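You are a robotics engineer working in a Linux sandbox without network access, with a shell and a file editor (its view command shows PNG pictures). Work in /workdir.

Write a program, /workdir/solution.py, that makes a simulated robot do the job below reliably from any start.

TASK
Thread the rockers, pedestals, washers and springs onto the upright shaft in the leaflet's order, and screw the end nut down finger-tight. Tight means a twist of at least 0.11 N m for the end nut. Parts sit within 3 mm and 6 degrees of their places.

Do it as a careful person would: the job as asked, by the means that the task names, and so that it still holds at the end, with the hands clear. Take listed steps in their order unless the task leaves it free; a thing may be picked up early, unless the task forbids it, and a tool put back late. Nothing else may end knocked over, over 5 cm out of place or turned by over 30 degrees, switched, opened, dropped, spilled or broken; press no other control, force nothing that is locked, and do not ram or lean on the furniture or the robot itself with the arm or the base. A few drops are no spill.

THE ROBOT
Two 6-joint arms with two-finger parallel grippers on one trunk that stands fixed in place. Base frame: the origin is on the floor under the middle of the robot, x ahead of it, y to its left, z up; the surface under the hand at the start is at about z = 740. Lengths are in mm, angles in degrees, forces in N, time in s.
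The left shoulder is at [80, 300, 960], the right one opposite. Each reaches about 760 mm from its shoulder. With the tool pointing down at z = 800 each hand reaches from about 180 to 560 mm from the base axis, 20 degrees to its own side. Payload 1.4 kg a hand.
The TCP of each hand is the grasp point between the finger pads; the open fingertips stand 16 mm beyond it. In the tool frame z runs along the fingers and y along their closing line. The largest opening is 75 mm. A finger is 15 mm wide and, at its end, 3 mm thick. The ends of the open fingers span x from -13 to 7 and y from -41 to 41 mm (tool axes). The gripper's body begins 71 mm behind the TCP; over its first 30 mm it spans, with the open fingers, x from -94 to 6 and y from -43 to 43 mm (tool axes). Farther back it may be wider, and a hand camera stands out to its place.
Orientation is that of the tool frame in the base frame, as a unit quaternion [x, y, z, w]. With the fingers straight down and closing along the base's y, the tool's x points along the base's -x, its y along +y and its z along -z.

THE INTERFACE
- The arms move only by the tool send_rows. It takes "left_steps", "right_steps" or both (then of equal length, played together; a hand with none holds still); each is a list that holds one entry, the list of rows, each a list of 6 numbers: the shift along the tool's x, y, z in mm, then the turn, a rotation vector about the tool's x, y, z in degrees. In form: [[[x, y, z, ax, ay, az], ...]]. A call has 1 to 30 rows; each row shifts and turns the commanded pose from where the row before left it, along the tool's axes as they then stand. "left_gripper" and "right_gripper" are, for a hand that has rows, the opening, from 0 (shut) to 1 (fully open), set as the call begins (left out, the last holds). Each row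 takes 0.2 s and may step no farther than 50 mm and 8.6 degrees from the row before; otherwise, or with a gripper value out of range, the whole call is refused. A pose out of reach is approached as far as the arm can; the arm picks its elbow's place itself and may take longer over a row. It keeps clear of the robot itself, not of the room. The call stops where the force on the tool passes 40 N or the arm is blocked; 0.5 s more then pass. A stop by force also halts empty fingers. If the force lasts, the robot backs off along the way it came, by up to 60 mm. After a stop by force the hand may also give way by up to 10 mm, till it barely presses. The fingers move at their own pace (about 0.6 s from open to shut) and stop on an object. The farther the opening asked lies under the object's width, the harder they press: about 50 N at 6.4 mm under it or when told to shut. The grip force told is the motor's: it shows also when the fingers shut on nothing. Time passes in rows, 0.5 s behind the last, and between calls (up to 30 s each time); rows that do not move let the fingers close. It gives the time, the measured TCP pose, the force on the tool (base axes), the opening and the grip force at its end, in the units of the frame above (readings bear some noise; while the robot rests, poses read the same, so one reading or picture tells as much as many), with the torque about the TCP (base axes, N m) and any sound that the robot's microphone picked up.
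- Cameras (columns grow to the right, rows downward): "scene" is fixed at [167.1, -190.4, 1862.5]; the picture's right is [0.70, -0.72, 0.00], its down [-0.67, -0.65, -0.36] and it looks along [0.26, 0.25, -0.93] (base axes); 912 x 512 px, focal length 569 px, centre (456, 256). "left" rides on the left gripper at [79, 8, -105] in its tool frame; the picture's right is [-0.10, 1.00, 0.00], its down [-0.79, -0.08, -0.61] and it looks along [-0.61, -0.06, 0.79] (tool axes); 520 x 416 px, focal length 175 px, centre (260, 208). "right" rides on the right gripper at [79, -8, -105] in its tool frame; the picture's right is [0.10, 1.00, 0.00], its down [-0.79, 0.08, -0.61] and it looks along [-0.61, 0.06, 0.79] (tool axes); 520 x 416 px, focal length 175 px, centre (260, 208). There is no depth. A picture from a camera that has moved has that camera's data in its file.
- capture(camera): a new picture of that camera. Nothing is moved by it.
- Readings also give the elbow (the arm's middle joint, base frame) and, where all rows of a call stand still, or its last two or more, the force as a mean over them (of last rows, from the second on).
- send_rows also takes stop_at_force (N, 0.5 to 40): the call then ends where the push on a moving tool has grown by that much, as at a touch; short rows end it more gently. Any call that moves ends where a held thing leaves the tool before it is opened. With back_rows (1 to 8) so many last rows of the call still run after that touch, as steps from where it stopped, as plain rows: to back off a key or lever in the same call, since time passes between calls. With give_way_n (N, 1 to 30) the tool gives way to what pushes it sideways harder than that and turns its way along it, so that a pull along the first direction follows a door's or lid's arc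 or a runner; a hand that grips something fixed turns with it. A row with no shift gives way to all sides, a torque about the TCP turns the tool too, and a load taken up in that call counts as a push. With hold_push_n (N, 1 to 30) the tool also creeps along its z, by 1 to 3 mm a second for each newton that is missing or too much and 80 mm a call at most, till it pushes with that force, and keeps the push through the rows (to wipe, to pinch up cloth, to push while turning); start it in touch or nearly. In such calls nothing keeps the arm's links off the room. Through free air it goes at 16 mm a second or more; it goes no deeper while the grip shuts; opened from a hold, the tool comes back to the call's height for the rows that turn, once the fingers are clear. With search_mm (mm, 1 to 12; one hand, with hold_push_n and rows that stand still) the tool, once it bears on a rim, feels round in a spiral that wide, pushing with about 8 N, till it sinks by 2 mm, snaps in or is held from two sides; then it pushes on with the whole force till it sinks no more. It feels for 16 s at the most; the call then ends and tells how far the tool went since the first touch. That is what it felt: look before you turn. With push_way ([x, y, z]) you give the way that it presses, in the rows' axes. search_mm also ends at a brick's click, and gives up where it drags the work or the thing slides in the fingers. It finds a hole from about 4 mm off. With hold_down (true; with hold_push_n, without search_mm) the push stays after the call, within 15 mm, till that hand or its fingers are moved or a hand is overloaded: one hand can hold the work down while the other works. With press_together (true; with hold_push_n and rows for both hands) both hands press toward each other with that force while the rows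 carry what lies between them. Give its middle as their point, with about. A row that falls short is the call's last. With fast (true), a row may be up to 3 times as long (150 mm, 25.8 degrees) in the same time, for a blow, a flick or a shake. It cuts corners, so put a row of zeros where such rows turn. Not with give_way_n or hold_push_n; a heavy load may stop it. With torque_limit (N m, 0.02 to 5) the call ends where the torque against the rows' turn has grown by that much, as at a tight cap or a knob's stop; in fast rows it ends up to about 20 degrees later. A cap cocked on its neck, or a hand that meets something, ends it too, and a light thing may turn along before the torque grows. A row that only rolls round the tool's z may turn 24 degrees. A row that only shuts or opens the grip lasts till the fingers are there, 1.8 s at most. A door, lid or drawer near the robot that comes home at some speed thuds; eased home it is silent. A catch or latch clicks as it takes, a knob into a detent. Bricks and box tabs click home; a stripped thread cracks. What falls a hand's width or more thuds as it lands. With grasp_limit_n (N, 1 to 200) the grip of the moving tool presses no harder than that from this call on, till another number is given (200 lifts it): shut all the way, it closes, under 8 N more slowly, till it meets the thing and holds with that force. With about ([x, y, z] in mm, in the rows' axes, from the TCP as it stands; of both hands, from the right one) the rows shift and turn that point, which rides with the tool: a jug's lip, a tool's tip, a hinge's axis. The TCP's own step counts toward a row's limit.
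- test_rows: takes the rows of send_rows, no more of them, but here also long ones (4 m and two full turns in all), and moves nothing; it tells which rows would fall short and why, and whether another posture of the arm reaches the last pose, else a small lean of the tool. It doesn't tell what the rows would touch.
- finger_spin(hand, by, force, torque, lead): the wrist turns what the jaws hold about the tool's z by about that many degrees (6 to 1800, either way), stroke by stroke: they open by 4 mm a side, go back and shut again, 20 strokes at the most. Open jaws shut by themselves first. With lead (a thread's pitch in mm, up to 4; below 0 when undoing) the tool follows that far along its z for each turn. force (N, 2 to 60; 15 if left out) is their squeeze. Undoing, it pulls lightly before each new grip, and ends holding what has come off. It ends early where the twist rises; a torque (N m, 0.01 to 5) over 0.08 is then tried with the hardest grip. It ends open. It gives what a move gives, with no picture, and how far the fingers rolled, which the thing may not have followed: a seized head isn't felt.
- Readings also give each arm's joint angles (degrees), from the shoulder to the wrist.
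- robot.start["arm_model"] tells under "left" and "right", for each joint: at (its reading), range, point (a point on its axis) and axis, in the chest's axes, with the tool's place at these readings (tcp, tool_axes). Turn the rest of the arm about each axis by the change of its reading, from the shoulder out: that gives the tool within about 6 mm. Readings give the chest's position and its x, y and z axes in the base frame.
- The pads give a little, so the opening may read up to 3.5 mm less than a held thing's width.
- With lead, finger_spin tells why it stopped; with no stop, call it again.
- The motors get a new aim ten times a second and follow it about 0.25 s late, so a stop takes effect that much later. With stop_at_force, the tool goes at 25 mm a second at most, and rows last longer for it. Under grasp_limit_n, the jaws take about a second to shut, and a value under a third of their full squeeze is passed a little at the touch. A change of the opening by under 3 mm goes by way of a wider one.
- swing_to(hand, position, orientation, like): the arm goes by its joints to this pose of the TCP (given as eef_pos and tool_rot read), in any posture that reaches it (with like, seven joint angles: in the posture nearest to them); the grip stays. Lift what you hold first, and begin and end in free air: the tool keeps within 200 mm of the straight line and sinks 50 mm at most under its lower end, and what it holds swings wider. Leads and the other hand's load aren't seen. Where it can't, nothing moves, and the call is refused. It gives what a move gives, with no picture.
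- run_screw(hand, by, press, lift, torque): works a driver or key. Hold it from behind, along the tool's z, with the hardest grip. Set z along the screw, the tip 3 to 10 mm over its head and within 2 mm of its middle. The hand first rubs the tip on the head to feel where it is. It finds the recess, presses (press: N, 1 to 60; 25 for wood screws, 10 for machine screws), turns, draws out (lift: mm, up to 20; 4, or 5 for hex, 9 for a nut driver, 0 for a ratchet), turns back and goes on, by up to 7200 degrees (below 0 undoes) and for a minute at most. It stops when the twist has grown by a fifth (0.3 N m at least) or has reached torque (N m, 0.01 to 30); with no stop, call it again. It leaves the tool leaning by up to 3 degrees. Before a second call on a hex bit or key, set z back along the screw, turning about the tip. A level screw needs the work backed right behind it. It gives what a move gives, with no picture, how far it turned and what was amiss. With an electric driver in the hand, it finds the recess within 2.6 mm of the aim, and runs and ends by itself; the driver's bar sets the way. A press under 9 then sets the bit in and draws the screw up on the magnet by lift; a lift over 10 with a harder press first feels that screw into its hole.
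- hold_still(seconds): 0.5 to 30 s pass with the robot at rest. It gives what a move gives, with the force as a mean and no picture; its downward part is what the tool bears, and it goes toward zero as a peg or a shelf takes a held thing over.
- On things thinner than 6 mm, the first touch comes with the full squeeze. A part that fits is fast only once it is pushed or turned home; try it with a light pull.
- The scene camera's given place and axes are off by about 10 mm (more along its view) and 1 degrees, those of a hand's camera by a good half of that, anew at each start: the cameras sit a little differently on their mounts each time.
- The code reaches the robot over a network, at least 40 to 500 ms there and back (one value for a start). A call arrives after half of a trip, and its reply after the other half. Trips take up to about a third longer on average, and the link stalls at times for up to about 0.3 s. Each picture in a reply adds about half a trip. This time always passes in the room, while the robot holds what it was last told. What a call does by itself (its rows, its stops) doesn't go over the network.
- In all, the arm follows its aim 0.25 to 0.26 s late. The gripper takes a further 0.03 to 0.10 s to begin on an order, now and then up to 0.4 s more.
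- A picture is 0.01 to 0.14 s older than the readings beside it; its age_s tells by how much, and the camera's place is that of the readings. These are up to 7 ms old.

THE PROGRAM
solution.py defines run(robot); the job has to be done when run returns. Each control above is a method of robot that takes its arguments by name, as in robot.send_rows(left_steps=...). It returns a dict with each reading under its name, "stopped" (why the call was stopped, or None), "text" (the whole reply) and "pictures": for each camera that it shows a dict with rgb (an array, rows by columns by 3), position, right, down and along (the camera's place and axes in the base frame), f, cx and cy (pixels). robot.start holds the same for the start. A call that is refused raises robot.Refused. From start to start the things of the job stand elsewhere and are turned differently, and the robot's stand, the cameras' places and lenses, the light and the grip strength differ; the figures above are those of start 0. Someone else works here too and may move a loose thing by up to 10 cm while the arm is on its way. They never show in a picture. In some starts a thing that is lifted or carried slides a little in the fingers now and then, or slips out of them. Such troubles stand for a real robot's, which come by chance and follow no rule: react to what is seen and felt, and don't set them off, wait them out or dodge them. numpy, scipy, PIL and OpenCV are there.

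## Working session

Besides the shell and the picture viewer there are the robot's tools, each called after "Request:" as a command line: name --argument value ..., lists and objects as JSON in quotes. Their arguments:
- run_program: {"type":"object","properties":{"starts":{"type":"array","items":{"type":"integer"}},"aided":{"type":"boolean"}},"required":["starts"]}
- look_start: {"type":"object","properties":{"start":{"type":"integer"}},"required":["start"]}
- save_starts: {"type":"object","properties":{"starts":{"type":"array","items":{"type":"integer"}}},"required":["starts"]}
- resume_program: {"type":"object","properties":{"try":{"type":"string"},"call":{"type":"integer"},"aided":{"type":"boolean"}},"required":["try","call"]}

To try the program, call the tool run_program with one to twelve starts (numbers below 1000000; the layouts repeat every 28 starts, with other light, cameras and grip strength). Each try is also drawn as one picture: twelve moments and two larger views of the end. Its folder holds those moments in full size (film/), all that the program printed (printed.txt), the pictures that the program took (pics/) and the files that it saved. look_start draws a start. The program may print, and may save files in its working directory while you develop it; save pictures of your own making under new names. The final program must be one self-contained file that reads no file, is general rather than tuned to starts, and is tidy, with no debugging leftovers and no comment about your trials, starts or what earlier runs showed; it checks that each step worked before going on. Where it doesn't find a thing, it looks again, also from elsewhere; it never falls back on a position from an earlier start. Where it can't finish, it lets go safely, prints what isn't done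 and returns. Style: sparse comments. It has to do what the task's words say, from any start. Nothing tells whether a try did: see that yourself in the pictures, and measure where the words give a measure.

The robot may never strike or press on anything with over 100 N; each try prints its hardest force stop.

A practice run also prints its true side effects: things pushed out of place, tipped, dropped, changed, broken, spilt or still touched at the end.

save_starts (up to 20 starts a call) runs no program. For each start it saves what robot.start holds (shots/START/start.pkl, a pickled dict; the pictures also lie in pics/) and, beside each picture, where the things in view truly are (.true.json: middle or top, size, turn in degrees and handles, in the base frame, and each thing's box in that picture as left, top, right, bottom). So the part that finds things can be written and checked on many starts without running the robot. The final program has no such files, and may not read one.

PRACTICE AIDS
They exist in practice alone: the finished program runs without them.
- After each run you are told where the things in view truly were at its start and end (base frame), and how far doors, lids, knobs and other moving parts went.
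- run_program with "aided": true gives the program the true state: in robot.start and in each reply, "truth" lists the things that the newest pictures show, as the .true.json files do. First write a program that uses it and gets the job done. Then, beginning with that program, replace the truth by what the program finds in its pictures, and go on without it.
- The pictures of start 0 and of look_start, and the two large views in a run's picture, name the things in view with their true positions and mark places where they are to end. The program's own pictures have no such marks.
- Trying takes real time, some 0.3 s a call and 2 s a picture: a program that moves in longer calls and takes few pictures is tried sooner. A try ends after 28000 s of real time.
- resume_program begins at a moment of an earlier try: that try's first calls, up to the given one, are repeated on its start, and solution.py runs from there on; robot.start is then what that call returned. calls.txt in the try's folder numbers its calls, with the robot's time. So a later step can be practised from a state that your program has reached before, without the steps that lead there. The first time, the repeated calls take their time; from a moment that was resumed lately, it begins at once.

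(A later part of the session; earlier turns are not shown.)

```bash
cd /workdir && cat src/c_view.py src/d_arm.py
```

```text
# ---------------------------------------------------------------- pictures

def ramp(value, low, high):
    return np.clip((value - low) / (high - low), 0, 1)


def blur(image, sigma):
    return cv2.GaussianBlur(image, (0, 0), sigma)


@dataclass(eq=False)
class Sighting:
    """A shape's pose in one view, with the picture's edges that bear it out."""
    view: "View"
    name: str
    R: np.ndarray
    t: np.ndarray
    points: np.ndarray = None
    normals: np.ndarray = None
    pixels: np.ndarray = None
    weights: np.ndarray = None
    support: float = 0.0

    @property
    def shape(self):
        return SHAPES[self.name]


class View:
    """One picture of a hand's camera; its arm sets the pose."""

    def __init__(self, picture, arm, joints):
        self.arm, self.joints, self.slack = arm, joints, np.zeros(6)
        self.eye = self.R = self.tool = self.motion = self.table = self.rates = None
        self.f, self.centre = picture["f"], np.array([picture["cx"], picture["cy"]])
        self.rgb = np.asarray(picture["rgb"], np.uint8)
        self.size = np.array(self.rgb.shape[1::-1])
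        self.blind = np.zeros(self.rgb.shape[:2], bool)
        red, green, blue = cv2.split(blur(self.rgb.astype(np.float32), 0.6))
        self.contrast = np.dstack([(red + green + blue) / 3, 2 * blur(red - blue, 0.6),
                                   3 * blur(green - (red + blue) / 2, 0.6)])

    def project(self, points):
        d = (points - self.eye) @ self.R
        return self.centre + self.f * d[..., :2] / np.maximum(d[..., 2:], 1e-3), d[..., 2]

    def on_plane(self, pixels, z):
        rays = np.concatenate([(pixels - self.centre) / self.f, np.ones_like(pixels[..., :1])], -1) @ self.R.T
        return self.eye + rays * ((z - self.eye[2]) / np.minimum(rays[..., 2], -1e-3))[..., None]

    def sample(self, image, pixels):
        at = np.clip(pixels - 0.5, -5, 2000).astype(np.float32)
        return cv2.remap(image, at[..., 0], at[..., 1], cv2.INTER_LINEAR, borderMode=cv2.BORDER_REPLICATE)

    def shows(self, points):
        pixels, depth = self.project(points)
        inside = ((pixels > 3) & (pixels < self.size - 3)).all(-1) & (depth > 20)
        index = np.where(inside[..., None], pixels, 0).astype(int)
        return inside & ~self.blind[index[..., 1], index[..., 0]]

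    def mask(self, shape, R, t, margin):
        cover = shape.paint(self, R, t, np.zeros(2), self.size)
        return cv2.dilate(cover, np.ones((2 * margin + 1,) * 2, np.uint8)) > 0

    def read_colours(self):
        """Rates each pixel for each material, by its colour against the table's."""
        red, green, blue = cv2.split(np.log(blur(self.rgb.astype(np.float32), 0.7) + 8))
        tint = np.dstack([red - blue, green - (red + blue) / 2])
        spots = self.on_plane(np.dstack(np.meshgrid(*map(np.arange, self.size))) + 0.5, TABLE)
        near = (np.abs(spots[..., :2] - [500, 0]) < [260, 520]).all(-1) & ~self.blind
        candidates = tint[near if near.sum() > 500 else ~self.blind]
        warmer = candidates[candidates[:, 0] > np.percentile(candidates[:, 0], 85) - 0.17]
        tint -= np.median(warmer, 0)
        plain = ((np.abs(tint) < [0.13, 0.05]).all(-1) & ~self.blind).astype(np.float32)
        small = cv2.resize(np.dstack([tint[..., 0] * plain, plain]), None, fx=0.25, fy=0.25,
                           interpolation=cv2.INTER_AREA)
        drift = cv2.resize(blur(small, 5), tuple(self.size))
        a, b = tint[..., 0] - drift[..., 0] / (drift[..., 1] + 0.05), tint[..., 1]
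        yellow = ramp(b / np.maximum(a, 0.05), 0.25, 0.32)
        rates = {STEEL: ramp(-a, 0.07, 0.17) * ramp(b, 0.15, 0.08),
                 GREEN: ramp(b - 0.5 * np.maximum(a, 0), 0.03, 0.13),
                 WARM: ramp(a, 0.06, 0.16),
                 COPPER: ramp(a, 0.25, 0.4) * (1 - yellow),
                 BRASS: ramp(a, 0.1, 0.25) * yellow}
        self.table = (1 - np.max(list(rates.values()), 0)) * ~self.blind
        self.rates = {material: (2 * rate - 1) * ~self.blind for material, rate in rates.items()}

    def window(self, shape, R, t, pad):
        pixels, depth = self.project(shape.points @ R.T + t)
        low = np.clip(pixels.min(0) - pad, 0, self.size).astype(int)
        high = np.clip(pixels.max(0) + pad + 1, 0, self.size).astype(int)
        if depth.min() < 10 or (high - low).min() <= 2 * pad:
            return None
        return low, high - low, np.s_[low[1]:high[1], low[0]:high[0]]

    def judge(self, shape, R, t):
        """Agreement of colours: as a sum, as a mean, the table's share around, and the share in sight."""
        window = self.window(shape, R, t, 5)
        if window is None:
            return 0.0, -1.0, 0.0, 0.0
        corner, size, cut = window
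        image, seen = shape.paint(self, R, t, corner, size), ~self.blind[cut]
        total = sum(self.rates[m][cut][image == m].sum() for m in self.rates)
        near, far = (cv2.dilate(image, np.ones((n, n), np.uint8)) > 0 for n in (5, 9))
        around = self.table[cut][far & ~near].sum() / max((far & ~near & seen).sum(), 1)
        body = np.vstack([p for m, p in zip(shape.materials, shape.pieces) if m != ANY])
        return total, total / max(((image > ANY) & seen).sum(), 1), around, self.shows(body @ R.T + t).mean()

    def slide(self, shape, R, t, reach):
        """Best agreement of colours as the shape slides over the picture, and the shift in pixels."""
        window = self.window(shape, R, t, 1)
        if window is None:
            return -np.inf, np.zeros(2)
        corner, size, _ = window
        image = shape.paint(self, R, t, corner, size)
        low, high = np.maximum(corner - reach, 0), np.minimum(corner + size + reach, self.size)
        score = sum(cv2.matchTemplate(self.rates[m][low[1]:high[1], low[0]:high[0]],
                                      (image == m).astype(np.float32), cv2.TM_CCORR)
                    for m in self.rates if m in shape.materials or any(m == mark[0] for mark in shape.marks))
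        _, best, _, at = cv2.minMaxLoc(score)
        return best, low + at - corner

    def brightness(self, points):
        return np.log(np.median(self.sample(self.contrast, self.project(points)[0][None])[0, :, 0]) + 8)

    def gradient(self, points, normals):
        """How far a point's image moves along its normal as the point moves."""
        pixels, depth = self.project(points)
        return (np.c_[self.f * normals, -((pixels - self.centre) * normals).sum(1)] / depth[:, None]) @ self.R.T

    def slopes(self, pixels, normals, reach):
        """Steps of half a pixel along each normal, and the relative contrast at them."""
        span = np.ceil(reach + 2)
        steps = np.arange(-span, span + 0.01, 0.5)
        profile = self.sample(self.contrast, pixels[:, None] + steps[:, None] * normals[:, None])
        return steps[2:-2], norm(profile[:, 3:-1] - profile[:, 1:-3]) / (profile[..., :1].mean(1) + 14)

    def match(self, pixels, normals, reach):
        """Distance to the likeliest edge along each normal, and how distinct that edge is."""
        steps, slope = self.slopes(pixels, normals, reach)
        before, peak, after = slope[:, :-2], slope[:, 1:-1], slope[:, 2:]
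        at = steps[1:-1] + np.clip(0.25 * (after - before) / np.maximum(2 * peak - before - after, 1e-6), -0.3, 0.3)
        distinct = np.where((peak >= before) & (peak > after), peak ** 2 / (peak ** 2 + 0.06 ** 2), 0)
        best = np.arange(len(pixels)), (distinct * np.sqrt(peak) * np.exp(-1.5 * (at / reach) ** 2)).argmax(1)
        return at[best], distinct[best]

    def vote(self, pixels, normals, J):
        """The move, within twice the leeway, that lays the most points on edges."""
        _, sizes, ways = np.linalg.svd(J / np.sqrt(len(J)), full_matrices=False)
        counts = np.minimum(np.ceil(3.5 * sizes[:3]), [12, 12, 5]).astype(int)
        moves = np.column_stack(grid(*(np.linspace(-2, 2, 2 * n + 1) for n in counts))) @ ways[:3]
        offsets = np.clip(moves @ J.T, -20, 20)
        steps, slope = self.slopes(pixels, normals, np.abs(offsets).max())
        peak = slope / np.maximum(cv2.dilate(slope, np.ones((1, 5), np.uint8)), 1e-6)
        strength = peak ** 3 * slope ** 2 / (slope ** 2 + 0.08 ** 2)
        votes = strength[np.arange(len(J)), np.round(2 * (offsets - steps[0])).astype(int)].mean(1)
        return moves[(votes - 0.01 * norm(moves) ** 2).argmax()]

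    def track(self, name, R, t, spread, screens=(), axes=np.eye(3), reaches=(2.5, 2.0, 1.5)):
        """Moves a shape onto the picture's edges. spread: leeway in mm and degrees along the given axes."""
        shape, seen = SHAPES[name], Sighting(self, name, R, t)
        basis = np.kron(np.eye(2), axes) * spread
        move = np.zeros(6)
        for reach in (None, *reaches):
            points, normals = shape.edges(self, seen.R, seen.t, 2.0 if reach else 3.0)
            placed = points @ seen.R.T + seen.t
            free = self.shows(placed)
            for screen, Rs, ts in screens:
                free &= ~screen.hides(Rs.T @ (self.eye - ts), (placed - ts) @ Rs, 1.0)
            if free.sum() < 8:
                return Sighting(self, name, R, t)
            points, normals, placed = points[free], normals[free], placed[free]
            pixels = self.project(placed)[0]
            J = self.gradient(placed, normals)
            J = np.c_[J, np.radians(np.cross(placed - seen.t, J))] @ basis
            if reach is None:
                move += self.vote(pixels, normals, J)
            else:
                offset, distinct = self.match(pixels, normals, reach)
                # Rounded edges look a little smaller than they are.
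                offset += 0.17 * np.sign(((pixels - self.project(seen.t + seen.R @ shape.middle)[0]) * normals).sum(1))
                step, trust = np.zeros(6), 4 * min(1, 30 / len(points))
                for _ in range(4):
                    weights = trust * distinct / (1 + ((offset - J @ step) / (0.35 * reach)) ** 2)
                    step = np.linalg.solve((J.T * weights) @ J + np.eye(6), (J.T * weights) @ offset - move)
                move += step
                seen.points, seen.normals, seen.weights = points, normals, weights
                seen.pixels = pixels + offset[:, None] * normals
                seen.support = (distinct * (np.abs(offset - J @ step) < 1)).mean()
            seen.R, seen.t = rotation((basis @ move)[3:]) @ R, t + (basis @ move)[:3]
        return seen

    def seeds(self, materials, scale):
        """Places on the table where a patch of these materials of about this size stands out."""
        cell = max(3, scale / 4)
        x, y = np.meshgrid(np.arange(180, 860, cell), np.arange(-680, 680, cell))
        spots = np.dstack([x, y, np.full(x.shape, TABLE + 10)])
        sharp = self.shows(spots) & (norm(spots - self.eye) < min(2.6 * (self.eye[2] - TABLE), 300 + 22 * scale))
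        rate = np.max([self.rates[m] for m in materials], 0)
        patch = np.maximum(self.sample(rate, self.project(spots)[0]), 0) * sharp
        peak = blur(patch, scale / cell) - blur(patch, 2.2 * scale / cell)
        found = (peak == cv2.dilate(peak, np.ones((7, 7), np.uint8))) & (peak > 0.13)
        table = blur(self.sample(self.table, self.project(spots)[0]) * sharp, 3 * scale / cell)
        return spots[found & (table > 0.15)]

    def place(self, name, rest, spot, reach):
        """The best match of a shape, resting one way, near a spot on the table."""
        shape = SHAPES[name]
        period = shape.period if rest[2, 2] ** 2 > 0.9 else 360
        z = TABLE - (shape.points @ rest[2]).min()
        shift = int(reach * self.f / self.project(spot)[1]) + 2

        def attempt(yaw):
            R = yawed(yaw) @ rest
            t = np.r_[(spot - R @ shape.middle)[:2], z]
            score, moved = self.slide(shape, R, t, shift)
            return score, yaw, R, self.on_plane(self.project(t + 8 * UP)[0] + moved, z + 8) - 8 * UP

        step = min(20, 1000 / shape.radius)
        best = max((attempt(yaw) for yaw in np.arange(0, max(period, 1), step)), key=lambda a: a[0])
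        for part in (2, 4) if period else ():
            best = max([best] + [attempt(best[1] + way * step / part) for way in (-1, 1)], key=lambda a: a[0])
        return best[0], best[2], best[3]

    def detect(self, wanted):
        """Everything in the picture that matches one of the wanted (shape, way of resting) pairs."""
        found, taken, seeds = [], np.zeros_like(self.blind), {}
        for name, rest in wanted:
            if SEEDS[name] not in seeds:
                seeds[SEEDS[name]] = self.seeds(*SEEDS[name])
            for spot in seeds[SEEDS[name]]:
                score, R, t = self.place(name, rest, spot, 0.55 * min(SHAPES[name].radius, 130))
                if score > 8:
                    _, mean, around, share = self.judge(SHAPES[name], R, t)
                    if mean > 0.35 and around > 0.55 and share > 0.65:
                        found.append((score, name, R, t))
        sightings = []
        for _, name, R, t in sorted(found, key=lambda f: -f[0]):
            cover = self.mask(SHAPES[name], R, t, 0)
            if taken[cover].mean() < 0.35:
                leeway = 3 + SHAPES[name].radius / 20
                seen = self.track(name, R, t, [leeway, leeway, 1, 1, 1, 8])
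                if seen.support > 0.3:
                    taken |= cover
                    sightings.append(seen)
        return sightings


SEEDS = {"fixture": ((STEEL,), 36), "rack": ((WARM,), 22), "rocker": ((STEEL, COPPER), 12),
         "pedestal": ((STEEL, COPPER), 12), "oil pedestal": ((STEEL, COPPER), 12),
         "spring": ((GREEN,), 9), "washer": ((COPPER,), 11), "nut": ((BRASS,), 8)}


# ---------------------------------------------------------------- arms

FINGER = np.array([[4, 2, 12.5, 2.5], [-4, 2, 12.5, 2.5], [4, 3, 4, 4], [-8, 3, 4, 4], [4, 5, -8, 6], [-15, 5, -8, 6],
                   [2, 8, -24, 9], [-23, 8, -24, 9], [-2, 12, -46, 14], [-34, 12, -46, 14]], float)
BODY = np.array([[-80, 29, -85, 15], [-80, -29, -85, 15], [-80, 0, -85, 15], [-8, 29, -85, 15], [-8, -29, -85, 15],
                 [-44, 0, -112, 48], [-44, 0, -150, 42], [35, 0, -125, 20], [72, 10, -118, 24], [72, -10, -118, 24]], float)
FULL_OPENING = 75.0
WAIST_PLAY = 0.13
SAG = np.array([0, 0.35, 0.1, 1.0, 1.0, 0]) / 300


def axes_of(picture):
    return Rotation.from_matrix(np.c_[picture["right"], picture["down"], picture["along"]]).as_matrix()


class Arm:
    """One arm. Poses are true ones: the readings are corrected by the errors that the survey finds."""

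    def __init__(self, robot, name):
        start = robot.start
        self.robot, self.name, self.side = robot, name, 1 if name == "left" else -1
        self.chain = Chain(start["arm_model"][name], np.array(start["chest position"]))
        self.error = np.zeros(16)
        self.offsets, self.base, self.camera_shift, self.camera_turn, self.softness = np.split(self.error, [6, 9, 12, 15])
        self.waist = self.chain.at[0]
        self.take(start)
        p, R = self.aim = self.reading
        picture = start["pictures"][name]
        self.eye, self.lens = R.T @ (picture["position"] - p), R.T @ axes_of(picture)
        self.bias = np.zeros(6)

    def take(self, reply):
        self.reading = (np.array(reply[self.name + "_eef_pos"]),
                        Rotation.from_quat(reply[self.name + "_tool_rot"]).as_matrix())
        self.width = reply[self.name + "_gripper_width"]
        self.motors = self.chain.solve(*self.reading)
        self.waist = np.clip(self.waist, self.motors[0] - WAIST_PLAY, self.motors[0] + WAIST_PLAY)

    def sag(self, q):
        """How far the hand's weight usually bends each joint, beyond what it does at the start."""
        def levers(q):
            p, R, points, axes = self.chain.frames(q)
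            return (np.cross(UP, (p + R @ [-30, 0, -110])[..., None, :] - points) * axes).sum(-1)
        return SAG * (levers(q) - levers(self.chain.at))

    def drift(self, q):
        return self.offsets + (1 + self.softness) * self.sag(q)

    @property
    def joints(self):
        return np.r_[self.waist, self.motors[1:]] + self.drift(self.motors)

    @property
    def pose(self):
        return self.place(self.joints)

    def place(self, q):
        p, R = self.chain.pose(q)
        return p + self.base, R

    def solve(self, p, R):
        return self.chain.solve(p - self.base, R)

    def margin(self, q):
        return np.minimum(self.chain.margin(q), self.chain.margin(q - self.offsets))

    def spheres(self, q, width):
        """Centres and radii of spheres that cover the fingers, the hand, the wrist and the forearm."""
        p, R, points, _ = self.chain.frames(q)
        fingers = np.concatenate([FINGER, FINGER * [1, -1, 1, 1]])
        spread = np.sign(fingers[:, 1:2]) * [0, 0.5, 0] * np.asarray(width, float)[..., None, None]
        elbow, bend, motor = (points[..., i, :] for i in (2, 3, 4))
        wrist = p + R @ self.chain.R.T @ (self.chain.wrist - self.chain.tcp)
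        links = [wrist, 1.5 * motor - 0.5 * wrist] + [bend + share * (elbow - bend) for share in (0, 0.25, 0.5)]
        hand = [p[..., None, :] + local @ np.swapaxes(R, -1, -2) for local in (fingers[:, :3] + spread, BODY[:, :3])]
        return (np.concatenate(hand + [np.stack(links, -2)], -2) + self.base,
                np.r_[fingers[:, 3], BODY[:, 3], 40, 42, 52, 45, 45])

    def locate(self, view):
        """Sets the view's pose, and how that changes with this arm's errors."""
        p, R, points, axes = self.chain.frames(view.joints + self.drift(view.joints))
        eye = p + R @ (self.eye + self.camera_shift)
        view.eye = eye + self.base + view.slack[:3]
        view.R = rotation(view.slack[3:]) @ R @ rotation(self.camera_turn) @ self.lens
        view.tool = p + self.base, R
        by_joint = np.c_[np.radians(np.cross(axes, eye - points)), axes].T
        view.motion = np.c_[by_joint, np.eye(6, 3), np.kron(np.eye(2), R), by_joint @ self.sag(view.joints)]

    def look(self, picture=None):
        picture = picture or self.robot.capture(camera=self.name)["pictures"][self.name]
        R = axes_of(picture) @ self.lens.T
        view = View(picture, self, np.r_[self.waist, self.chain.solve(picture["position"] - R @ self.eye, R)[1:]])
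        self.locate(view)
        view.blind = view.mask(make_hand(self.width), *view.tool[::-1], 4 if self.error.any() else 8)
        return view

    def send(self, poses, step, opening=None, **options):
        """Plays rows through poses as the arm reads them; returns why it stopped, if it did."""
        rows = []
        for p, R in poses:
            p0, R0 = self.aim
            turn = turn_of(R0.T @ R)
            n = int(max(norm(p - p0) / step, norm(turn) / 8.4)) + 1
            rows += [np.r_[(R0 @ rotation(turn * k / n)).T @ (p - p0) / n, turn / n].tolist() for k in range(n)]
            self.aim = p, R
        if opening is not None:
            options[self.name + "_gripper"] = float(np.clip(opening / FULL_OPENING, 0, 1))
        for first in range(0, len(rows), 30):
            reply = self.robot.send_rows(**{self.name + "_steps": [rows[first:first + 30]]}, **options)
            self.take(reply)
            if reply["stopped"] or "commanded pose is now" in reply["text"]:
                self.aim, self.bias = self.reading, np.zeros(6)
                return reply["stopped"] or "the arm fell short"
        return None

    def command(self, p, R):
        q = self.solve(p, R)
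        p, R = self.chain.pose(q - self.drift(q))
        return p + self.bias[:3], rotation(self.bias[3:]) @ R

    def go(self, *poses, step=25.0, **options):
        """Straight moves through true poses."""
        stopped = self.send([self.command(p, R) for p, R in poses], step, **options)
        if stopped:
            raise Trouble(f"the {self.name} arm stopped: {stopped}")

    def sweep(self, path, step=36.0, **options):
        """A move through joint angles, from free air."""
        if norm(self.aim[0] - self.reading[0]) > 22 or norm(turn_of(self.aim[1].T @ self.reading[1])) > 6:
            self.aim = self.reading  # The robot has backed off by itself after a stop.
        dense = np.vstack([np.linspace(a, b, 40) for a, b in zip(path, path[1:])])
        dense -= self.drift(dense)
        p, R = self.chain.pose(dense)
        turns = norm(turn_of(np.swapaxes(R[:-1], 1, 2) @ R[1:]))
        rows = np.r_[0, np.cumsum(np.maximum(norm(np.diff(p, axis=0)) / step, turns / 7.5)) + 1e-6]
        marks = np.r_[np.linspace(0, rows[-1], int(rows[-1]) + 2)[1:-1], max(rows[-1] - 0.25, 0), rows[-1]]
        q = np.stack([np.interp(np.sort(marks), rows, column) for column in dense.T], -1)
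        self.bias = np.zeros(6)
        stopped = self.send(zip(*self.chain.pose(q)), 49.0, **options)
        if stopped:
            raise Trouble(f"the {self.name} arm stopped: {stopped}")
        swings = dense[:, 0] - dense[-1, 0]
        for swing in swings[np.abs(swings) > 1][-1:]:
            self.waist = self.motors[0] + WAIST_PLAY * np.sign(swing)

    def miss(self, p, R):
        here, axes = self.pose
        return np.r_[p - here, turn_of(R @ axes.T)]

    def trim(self, p, R):
        """Leads the command by what the soft joints fall short of this pose."""
        self.bias = np.clip(self.bias + self.miss(p, R) * [0.85, 0.85, 0.85, 0.6, 0.6, 0.6], -22, 22)

    def settle(self, p, R, within=(0.8, 0.8, 1.5), tries=3):
        for _ in range(tries):
            miss = self.miss(p, R)
            if (np.abs(miss[:3]) < within).all() and norm(miss[3:]) < 1.0:
                break
            self.trim(p, R)
            self.go((p, R), step=5)

    def lower(self, p, R, height=14.0):
        """Comes down to a pose, the last part slowly and with the joints' lag allowed for."""
        self.go((p + (height + 8) * UP, R), (p + height * UP, R), step=16)
        self.trim(p + height * UP, R)
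        self.go((p, R), step=5)

    def grip(self, opening, force=None):
        options = {} if force is None else {"grasp_limit_n": force}
        self.send([self.aim], 1.0, opening, **options)
        return self.width
```

```bash
cd /workdir && cat src/g_plan.py src/h_job.py src/z_run.py
```

```text
# ---------------------------------------------------------------- grasps and plans

HOVER = 75.0
OVER_TIP = TIP + 18
LEANING = (44, 47, 50, 52, 54)
STEEP = (0, 15, 30)


@dataclass(frozen=True)
class Grasp:
    """Where the pads meet a part, and the hand's heading, both in the part's frame."""
    centre: tuple
    heading: float
    width: float
    tips: float
    tilts: tuple = STEEP + LEANING
    threads: bool = True
    cost: float = 0.0
    lead: float = 5.5

    @property
    def opening(self):
        return self.width + 14 if self.width else 0

    def pose(self, t, yaw, tilt):
        """The tool's pose on a level part, with the fingertips as far over its underside as `tips` says."""
        heading, lean = yaw + self.heading, np.radians(tilt)
        rise = self.tips + np.maximum(14 * np.cos(lean) + 6 * np.sin(lean), 15 * np.cos(lean))
        p = t + yawed(yaw) @ [*self.centre, 0] + np.multiply.outer(rise, UP)
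        lead = np.interp(tilt, (0, 50, 54), (0, 5.5, self.lead))
        return p - np.asarray(lead)[..., None] * forward(heading), tool(heading, tilt)


def body_gap(p, R, axis):
    """How far the upper edge of the gripper's body stays from the shaft; infinite where it stays over the tip."""
    corner = p + R @ [-94, 0, -71]
    return (axis - corner) @ forward(heading_of(R)) - 7.5 if corner[2] < TIP + 12 else np.inf


def pedestal_grasps(length):
    grasps = [Grasp((0, -25.5), 90, 54, 4.5), Grasp((0, -25.5), 270, 54, 4.5, threads=False, cost=2),
              Grasp((0, -2), 270, 32, 4.5, threads=False), Grasp((0, -2), 90, 32, 4.5, (0, 15), False, 1)]
    if length < 60:
        grasps += [Grasp((0, -7.5), heading, length, 4.5, threads=False, cost=2) for heading in (0, 180)]
    return grasps


GRASPS = {
    "rocker": [Grasp((0, 0), end + skew, 30, 4.2, cost=abs(skew) / 8, lead=9)
               for end in (0, 180) for skew in range(-20, 21, 10)],
    "pedestal": pedestal_grasps(47),
    "oil pedestal": pedestal_grasps(67),
    "spring": [Grasp((0, 0), heading, 26, 6.5, lead=9) for heading in range(-180, 180, 15)],
    "washer": [Grasp((0, 0), heading, 32, -4.6, lead=9) for heading in range(-180, 180, 15)],
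    "nut": [Grasp((0, 0), heading, 19, 5.6) for heading in range(-180, 180, 60)],
}


@dataclass
class Plan:
    score: float
    arm: Arm
    grasp: Grasp
    tilt: float
    goal: tuple = None

    def pose(self, thing):
        return self.grasp.pose(thing.t, yaw_of(thing.R), self.tilt)


def best(plans):
    return max(plans, key=lambda plan: plan.score, default=None)


class Planner:
    """Chooses how to take a part: straight to the shaft, or first to a better place on the table."""

    def __init__(self, bench):
        self.bench = bench

    @property
    def target_yaw(self):
        return wrap(yaw_of(self.bench.fixture.R), 180) - 90

    def rate(self, arm, p, R, width, skip, lifts=(0, 25, HOVER)):
        """How comfortably the hand can come down to these poses; minus infinity where it can't."""
        joints = [arm.solve(p + lift * UP, R) for lift in lifts]
        margin = np.min([arm.margin(q) for q in joints], 0)
        usable = margin > 2
        gap = np.zeros(len(p))
        if usable.any():
            gap[usable] = np.min([self.bench.clearance(arm, q[usable], width, skip, landing=True) for q in joints], 0)
        return np.where(usable & (gap > 2.5), np.minimum(margin, 16) + 1.5 * np.minimum(gap, 10) - 31, -np.inf)

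    @property
    def turning_height(self):
        return min(self.bench.top + 16, SHOULDER - 7)

    def at_shaft(self, arm, grasp, yaws, z, tilt):
        bench = self.bench
        p, R = grasp.pose(bench.on_axis(z), yaws, tilt)
        return self.rate(arm, p, R, grasp.opening, [bench.fixture] + bench.stack, (0,))

    def shaft_yaws(self, arm, name, grasp, tilt):
        """A rating of this grasp at the shaft, and the part's best yaws over the tip and on the stack."""
        seat, low = self.bench.on_axis(self.bench.top), self.turning_height
        yaws = arm.side * np.arange(-85.0, 26, 5) - grasp.heading
        ends = np.full(len(yaws), self.target_yaw) if SHAPES[name].period == 360 else yaws
        turns = wrap(ends - yaws)
        stages = [(yaws, OVER_TIP), (yaws, low), (ends - turns / 2, low), (ends, low + 10), (ends, seat[2])]
        rating = np.min([self.at_shaft(arm, grasp, *stage, tilt) for stage in stages], 0)
        usable = (np.abs(turns) < 60) & (body_gap(*grasp.pose(seat, 0.0, tilt), seat) > 3)
        rating = np.where(usable, rating - np.abs(turns) / 8, -np.inf)
        i = rating.argmax()
        return rating[i], (ends[i] - turns[i], ends[i])

    def holds(self, thing, threading):
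        """The ways to take a thing where it lies."""
        plans = []
        for arm in self.bench.arms:
            for grasp in GRASPS[thing.name]:
                tilts = np.array(LEANING if threading else grasp.tilts, float)
                if grasp.threads or not threading:
                    p, R = grasp.pose(thing.t, np.full(len(tilts), yaw_of(thing.R)), tilts)
                    rating = self.rate(arm, p, R, grasp.opening, [thing])
                    plans += [Plan(score - grasp.cost, arm, grasp, tilt)
                              for score, tilt in zip(rating, tilts) if score > -np.inf]
        return plans

    def direct(self, thing):
        plans, at_shaft = [], {}
        for plan in self.holds(thing, True):
            key = plan.arm, plan.tilt, plan.grasp if thing.shape.period == 360 else None
            if key not in at_shaft:
                at_shaft[key] = self.shaft_yaws(plan.arm, thing.name, plan.grasp, plan.tilt)[0]
            rating = at_shaft[key]
            if rating > -np.inf:
                score = plan.score + 0.6 * rating - 0.4 * abs(plan.tilt - 50)
                plans.append(replace(plan, score=score))
        return best(plans)

    def room(self, thing, spots):
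        """How far these spots are from the table's edge and from all other things."""
        others = [other.shape.distance((spots + 5 * UP - other.t) @ other.R)
                  for other in self.bench.things if other is not thing]
        return np.min(others + [at_cells(self.bench.to_edge, spots) - 15], 0)

    def staging(self, thing):
        """Free places and turns on the table, rated by how well the part goes to the shaft from there."""
        x, y = grid(np.arange(320, 561, 40), np.arange(-360, 361, 40))
        spots = np.c_[x, y, np.full(len(x), TABLE)]
        spots = spots[self.room(thing, spots) > thing.shape.radius + 16]
        index, yaws = grid(np.arange(len(spots)), np.arange(0, max(thing.shape.period, 1), 15))
        places, scores = spots[index.astype(int)], np.full(len(yaws), -np.inf)
        for arm in self.bench.arms:
            for grasp in GRASPS[thing.name][::1 if thing.shape.period else 2]:
                for tilt in (50, 54) if grasp.threads else ():
                    rating = self.shaft_yaws(arm, thing.name, grasp, tilt)[0]
                    if rating > -np.inf:
                        here = self.rate(arm, *grasp.pose(places, yaws, tilt), grasp.opening, [thing], (0, HOVER))
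                        scores = np.maximum(scores, here + 0.6 * rating - grasp.cost)
                        break
        if np.isfinite(scores).any():
            off = np.abs(wrap(yaws[:, None] - np.unique(yaws[np.isfinite(scores)]))).min(1)
            scores = np.where(np.isfinite(scores), scores, -60 - off / 6 - norm(places[:, :2] - [400, 0]) / 15)
        return places, yaws, scores

    def restage(self, thing, holds=None):
        holds = holds or sorted(self.holds(thing, False), key=lambda plan: -plan.score)
        if not holds:
            return None
        places, yaws, scores = self.staging(thing)
        plans = []
        for plan in holds[:24]:
            p, R = plan.grasp.pose(places, yaws, plan.tilt)
            total = scores + self.rate(plan.arm, p, R, plan.grasp.opening, [thing], (0, HOVER))
            total -= norm(places - thing.t) / 80
            if np.isfinite(total).any():
                i = total.argmax()
                plans.append(replace(plan, score=plan.score + total[i], goal=(places[i], yaws[i])))
        return best(plans)

    def drag(self, thing):
        """A pull along the table with the shut fingertips in the part's bore."""
        plans, others = [], [other for other in self.bench.things if other is not thing]
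        for arm, heading, veer in product(self.bench.arms, range(-90, 91, 15), (-30, 0, 30)):
            grasp = Grasp((0, 0), heading - yaw_of(thing.R), 0, thing.shape.height - 9)
            tilts = np.array([20.0, 35, 50, 56, 62])
            p, R = grasp.pose(thing.t, np.full(len(tilts), yaw_of(thing.R)), tilts)
            pull = -90 * forward(heading + veer)
            rating = np.minimum(self.rate(arm, p, R, 0, [thing], (0, 45)), self.rate(arm, p + pull, R, 0, [thing], (0, 45)))
            if rating.max() > -np.inf:
                swept = np.vstack([thing.shape.points @ thing.R.T + thing.t + pull * share for share in (0.3, 0.6, 1)])
                gap = min(other.shape.distance((swept - other.t) @ other.R).min() for other in others)
                if at_cells(self.bench.to_edge, thing.t + pull) > 60:
                    score = rating.max() + 2 * min(gap, 12) - abs(veer) / 10
                    plans.append(Plan(score, arm, grasp, tilts[rating.argmax()], pull))
        return best(plans)


# ---------------------------------------------------------------- the job

FIRM, SNUG, LIGHT = 50.0, 25.0, 9.0
PITCH = 1.5


def holding(load, R, t):
    """The tool's pose that gives the held part this pose."""
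    axes = R @ load.R.T
    return t - axes @ load.t, axes


def backed(p, R, back, up):
    return p - back * forward(heading_of(R)) + up * UP, R


def spin_of(thing, leeway):
    return leeway if thing.shape.period else 0.0


class Job:
    def __init__(self, robot):
        self.bench = Bench(robot)
        self.survey, self.planner = Survey(self.bench), Planner(self.bench)
        self.plan = self.load = None

    def hover(self, thing, height, least):
        """Comes over a part and looks at it; returns it as the hand finds it, and the line of sight."""
        bench, arm = self.bench, self.plan.arm
        bench.travel(arm, *backed(*self.plan.pose(thing), 0, height), self.plan.grasp.opening)
        view = arm.look()
        self.survey.learn(view)
        leeway = 1.5 if thing.name == "washer" and thing.t[2] > TABLE else 3.5
        seen = view.track(thing.name, thing.R, thing.t, [leeway, leeway, 1, 0.6, 0.6, spin_of(thing, 4)],
                          bench.screens(view, thing))
        bench.forget(thing)
        if seen.support < least:
            self.survey.seek(thing)
            raise Trouble(f"the {thing.kind} is not where it was")
        part = Thing(thing.name, yawed(yaw_of(seen.R)), seen.t, kind=thing.kind)
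        bench.things.append(replace(part, t=np.r_[part.t[:2], thing.t[2]]))
        return part, unit(part.middle - view.eye)

    def pick(self, thing, least):
        bench, plan, arm = self.bench, self.plan, self.plan.arm
        part, ray = self.hover(thing, HOVER, least)
        thing = bench.things[-1]
        p, R = plan.pose(part)
        arm.lower(p + 6 * UP, R)
        view, across = arm.look(), unit(np.cross(UP, ray))
        seen = view.track(part.name, part.R, part.t, [3, 2, 0.7, 0.7, 0.7, 0.7], bench.screens(view, thing),
                          np.c_[ray, across, np.cross(ray, across)])
        if seen.support > 0.45:
            part.t = seen.t
        arm.trim(p + 6 * UP, R)
        p, R = plan.pose(part)
        arm.go((p, R), step=4)
        arm.settle(p, R, (1.2, 1.2, 1.5))
        held = self.close_on(part)
        bench.forget(thing)
        arm.go((p + 12 * UP, R), (p + HOVER * UP, R))
        if not held:
            self.survey.seek(thing)
            raise Trouble(f"the fingers didn't close on the {thing.kind}")

    def close_on(self, part):
        """Grips a part, and works out how it then sits in the hand."""
        arm, grasp = self.plan.arm, self.plan.grasp
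        if not -3.6 < arm.grip(0, FIRM) - grasp.width < 2:
            arm.grip(grasp.opening)
            return False
        p, R = arm.pose
        squared = part.shape.period and part.name != "rocker"
        turn = yawed(heading_of(R) - grasp.heading) if squared else part.R
        centre = part.t + part.R @ [*grasp.centre, 0]
        across = forward(heading_of(R) + 90)
        centre -= across * ((centre - p) @ across)
        self.load = Thing(part.name, R.T @ turn, R.T @ (centre - turn @ [*grasp.centre, 0] - p), kind=part.kind)
        return True

    def check_grip(self):
        if self.plan.arm.width < self.plan.grasp.width - 7:
            raise Trouble(f"the {self.load.kind} has left the fingers")

    def check_load(self, view):
        """Measures how the part sits in the fingers; returns how far it has slid."""
        self.check_grip()
        load, (p, R) = self.load, view.tool
        seen = view.track(load.name, R @ load.R, p + R @ load.t, [1, 1, 2.5, 1, 3, spin_of(load, 2.5)],
                          axes=yawed(heading_of(R)))
        slid = norm(R.T @ (seen.t - p) - load.t)
        if seen.support > 0.45:
            load.R, load.t = R.T @ seen.R, R.T @ (seen.t - p)
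        return slid

    def put_down(self, spot, yaw):
        arm, load = self.plan.arm, self.load
        p, R = holding(load, yawed(yaw), spot)
        self.bench.travel(arm, p + HOVER * UP, R, load=load)
        self.check_load(arm.look())
        p, R = holding(load, yawed(yaw), spot)
        arm.lower(p, R)
        arm.settle(p, R, (3, 3, 1.5), 2)
        self.check_grip()
        here, axes = arm.pose
        arm.grip(self.plan.grasp.opening)
        self.load = None
        self.bench.things.append(replace(load, R=yawed(yaw_of(axes @ load.R)), t=np.r_[(here + axes @ load.t)[:2], TABLE]))
        arm.go((p + 25 * UP, R), (p + HOVER * UP, R))

    def drag(self, thing, least):
        plan, arm = self.plan, self.plan.arm
        part, _ = self.hover(thing, 45, least)
        thing = self.bench.things[-1]
        p, R = plan.pose(part)
        p = p + (0.11 * plan.tilt - 14 * np.sin(np.radians(plan.tilt)) + 6) * forward(heading_of(R))
        arm.lower(p + 14 * UP, R, 8)
        arm.settle(p + 14 * UP, R, (1, 1, 2))
        arm.go((p, R), step=5)
        arm.go((p + plan.goal, R), step=10)
        self.bench.forget(thing)
        thing = replace(thing, t=thing.t + (arm.pose[0] - p) * [1, 1, 0])
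        arm.go((p + plan.goal + 25 * UP, R), (p + plan.goal + HOVER * UP, R))
        self.survey.seek(thing)

    def on_shaft(self, z, yaw, shift=0.0):
        """The tool's pose with the held part on the shaft's line, leaning back if the body needs room."""
        seat = self.bench.on_axis(z) + shift
        p, R = holding(self.load, yawed(yaw), seat)
        lean = about(R[:, 1], -np.clip((4 - body_gap(p - 20 * UP, R, seat)) / 2, 0, 3))
        return seat + lean @ (p - seat), lean @ R

    def height(self):
        p, R = self.plan.arm.pose
        return (p + R @ self.load.t)[2]

    def pass_rim(self, yaw, depth, passed, radii):
        """Lowers the part over a rim of the shaft, and feels round where it comes to rest on it."""
        arm, free = self.plan.arm, self.plan.arm.bias.copy()
        for radius in (0, *radii):
            spiral = [self.on_shaft(depth, yaw, radius * np.sin(np.pi * k / 24) ** 0.7 * forward(50 * k))
                      for k in range(1, 24) if radius]
            arm.go(*spiral, self.on_shaft(depth, yaw), step=7 if radius else 5)
            self.check_grip()
            if self.height() < passed:
                arm.bias = free
                return True
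            arm.bias[3:] += 0.6 * arm.miss(*self.on_shaft(depth, yaw))[3:]
        arm.bias = free
        return False

    def thread(self):
        """Takes the held part over the tip and down the shaft, and leaves it on the stack."""
        bench, plan, arm, load = self.bench, self.plan, self.plan.arm, self.load
        first, last = self.planner.shaft_yaws(arm, load.name, plan.grasp, plan.tilt)[1]
        bench.travel(arm, *backed(*self.on_shaft(OVER_TIP + 6, first), 55, 0), load=load)
        view = arm.look()
        self.survey.learn(view, load)
        self.check_load(view)
        arm.go(self.on_shaft(OVER_TIP + 6, first))
        arm.trim(*self.on_shaft(OVER_TIP + 6, first))
        arm.go(self.on_shaft(TIP + 8, first), step=8)
        arm.settle(*self.on_shaft(TIP + 8, first), (0.8, 0.8, 3))
        if load.name == "nut":
            through = self.pass_rim(first, TIP - 14, TIP - 3.5, (4, 6, 8))
        else:
            through = (self.pass_rim(first, TIP - 13, TIP - 6, (6, 9, 12))
                       and self.pass_rim(first, max(SHOULDER - 24, bench.top - 10), max(SHOULDER - 7, bench.top + 3), (5, 7, 9)))
        if not through and not (load.name == "washer" and self.height() < bench.top + 8):
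            raise Trouble(f"the {load.kind} doesn't go onto the shaft")
        if load.name == "nut":
            arm.go(self.on_shaft(self.height() - 1, first), step=5)
            return self.release(self.height(), first)
        return self.seat(first, last)

    def seat(self, first, last):
        """Brings the part, which is on the shaft, down onto the stack and turns it to its place."""
        arm, top, low = self.plan.arm, self.bench.top, self.planner.turning_height
        end = self.on_shaft(top + (3.5 if self.load.name == "washer" else 0.5), last)
        try:
            if top < SHOULDER - 10:
                yaws = np.linspace(first, last, int(abs(last - first) / 5) + 2)
                way = [self.on_shaft(z, first) for z in np.arange(self.height() - 10, low, -10)]
                arm.go(*way, *(self.on_shaft(low, yaw) for yaw in yaws), step=11)
                arm.trim(*self.on_shaft(low, last))
            arm.go(end, step=5)
            arm.settle(*end, (2.5, 2.5, 2), 2)
        except Trouble as trouble:
            print("seat", trouble)
        return self.release(top, last)

    def release(self, z, yaw):
        arm = self.plan.arm
        part, self.load = replace(self.load, R=yawed(yaw), t=self.bench.on_axis(z)), None
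        self.bench.stack.append(part)
        arm.grip(self.plan.grasp.opening)
        self.withdraw()
        return part

    def withdraw(self):
        arm = self.plan.arm
        p, R = arm.pose
        arm.go((p + 12 * UP, R), (p + 26 * UP, R), backed(p, R, 55, 34), step=16)

    def inspect(self, part):
        """Looks at a part on the shaft."""
        view = self.plan.arm.look()
        self.survey.learn(view)
        return view.track(part.name, part.R, part.t, [1, 1, 2, 0.6, 0.6, spin_of(part, 3.5)], self.bench.screens(view, part))

    def square(self, part):
        """Turns the top part until it points as the leaflet shows."""
        for attempt in range(3):
            seen = self.inspect(part)
            error = wrap(yaw_of(seen.R) - self.planner.target_yaw)
            print(part.kind, "s%.2f" % seen.support, seen.t - part.t, "%.1f" % error)
            if part.shape.period != 360 or seen.support < 0.4 or abs(error) < 2.8 or attempt == 2:
                return
            arm, part.R = self.plan.arm, yawed(yaw_of(seen.R))
            p, R = self.plan.pose(part)
            arm.go((p + 26 * UP, R), step=16)
            arm.lower(p, R)
            arm.settle(p, R, (1.2, 1.2, 1.5))
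            if self.close_on(part):
                self.bench.stack.remove(part)
                end = self.on_shaft(part.t[2] + 1, self.planner.target_yaw)
                arm.go(end, step=5)
                arm.settle(*end, (2.5, 2.5, 2.5), 2)
                part = self.release(part.t[2], self.planner.target_yaw)
            else:
                self.withdraw()

    def screw(self, nut):
        bench, arm = self.bench, self.plan.arm
        grasp, tilt = Grasp((0, 0), 0, 19, 5.6), 56
        middles = arm.side * np.arange(-70.0, 11, 5)
        rating = np.min([self.planner.at_shaft(arm, grasp, middles + turn, TIP - 6, tilt) for turn in (-32, 32)], 0)
        start = middles[rating.argmax()] + 30
        z = nut.t[2]

        def pose(heading):
            return grasp.pose(bench.on_axis(z), heading, tilt)

        def arc(a, b):
            return [pose(heading) for heading in np.linspace(a, b, int(abs(a - b) / 8) + 2)[1:]]

        def stroke(heading, force):
            widths = [arm.grip(0, force)]
            for a, b in ((heading, start - 30), (start - 30, start - 60)) if heading > start - 30 else ((heading, start - 60),):
                arm.go(*arc(a, b))
                widths.append(arm.width)
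            return widths

        heading = start - (start - yaw_of(nut.R)) % 60
        bench.travel(arm, *backed(*pose(heading), 50, 26), 36)
        arm.go(backed(*pose(heading), 0, 26))
        arm.lower(*pose(heading))
        for count in range(60):
            if count % 5 == 0:
                view = arm.look()
                self.survey.learn(view)
                seen = view.track("nut", yawed(heading), bench.on_axis(z), [1, 1, 2.5, 0.5, 0.5, 5])
                print("stroke", count, "s%.2f" % seen.support, "%.1f" % z, seen.t - bench.on_axis(0), arm.miss(*pose(heading))[:3])
                if seen.support > 0.5:
                    z = max(seen.t[2], SHOULDER)
                arm.settle(*pose(heading), (1.5, 1.5, 1.5), 2)
            widths = stroke(heading, LIGHT)
            z, heading = max(z - PITCH / 6, SHOULDER), start
            arm.go(*[pose(start - 60)] * 2, *arc(start - 60, start), opening=36)
            if max(widths) > 19.8:
                print("stroke", count, widths)
                if z < SHOULDER + 2.5:
                    break
        print("tight", stroke(heading, SNUG))
        arm.grip(40, FIRM)
        self.withdraw()
        nut.t = bench.on_axis(SHOULDER)
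        seen = self.inspect(nut)
        print("nut", "s%.2f" % seen.support, seen.t - nut.t)

    def fetch(self, kind, attempt):
        """One move toward having a part of this kind in the hand, held so that it goes onto the shaft."""
        planner = self.planner
        parts = [thing for thing in self.bench.things if thing.kind == kind]
        if not parts:
            self.survey.seek(Thing(kind.replace("plain ", "") if "rocker" not in kind else "rocker", UPRIGHT,
                                   self.bench.on_axis(TABLE), kind=kind))
            raise Trouble(f"no {kind} is to be seen")
        least = 0.45 if attempt < 3 else 0.25
        for choose in (planner.direct, planner.restage, planner.drag):
            plans = [(plan, part) for part in parts if (plan := choose(part))]
            plan, part = max(plans, key=lambda pair: pair[0].score, default=(None, None))
            if plan is None or (choose == planner.direct and attempt == 0 and kind != "washer" and plan.score < -18):
                continue
            print(choose.__name__, kind, part.t, plan.arm.name, plan.grasp.heading, plan.tilt, "%.0f" % plan.score)
            self.plan = plan
            if choose == planner.drag:
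                self.drag(part, least)
            else:
                self.pick(part, least)
                if choose == planner.restage:
                    self.put_down(*plan.goal)
            return
        raise Trouble(f"the {kind} can't be reached")

    def recover(self):
        """Gets the hand clear after trouble, and finds a part that has left it."""
        if self.plan is None:
            return
        bench, arm, load = self.bench, self.plan.arm, self.load
        p, R = arm.pose
        near = norm((p - bench.fixture.t)[:2]) < 45
        if load is not None and arm.width < self.plan.grasp.width - 7:
            self.load = None
            arm.grip(self.plan.grasp.opening)
            self.withdraw()
            self.survey.seek(replace(load, t=np.r_[p[:2], TABLE]))
        elif load is not None and near and self.height() < OVER_TIP:
            arm.go((p + (OVER_TIP + 8 - self.height()) * UP, R), step=8)
        elif p[2] < TABLE + 60:
            arm.go((p + HOVER * UP, R))

    def fit(self, kind):
        """Gets one part onto the stack."""
        for attempt in range(10):
            try:
                if self.load is None:
                    self.fetch(kind, attempt)
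                if self.load is not None:
                    return self.thread()
            except Trouble as trouble:
                print("trouble:", str(trouble)[:120])
                self.recover()
        raise Trouble(f"the {kind} is not on the shaft")

    def run(self):
        self.survey.run()
        print("missing", self.survey.missing())
        for kind in ORDER:
            part = self.fit(kind)
            if kind == "nut":
                self.screw(part)
            else:
                self.square(part)
        for arm in self.bench.arms:
            self.bench.park(arm)


def run(robot):
    Job(robot).run()
```

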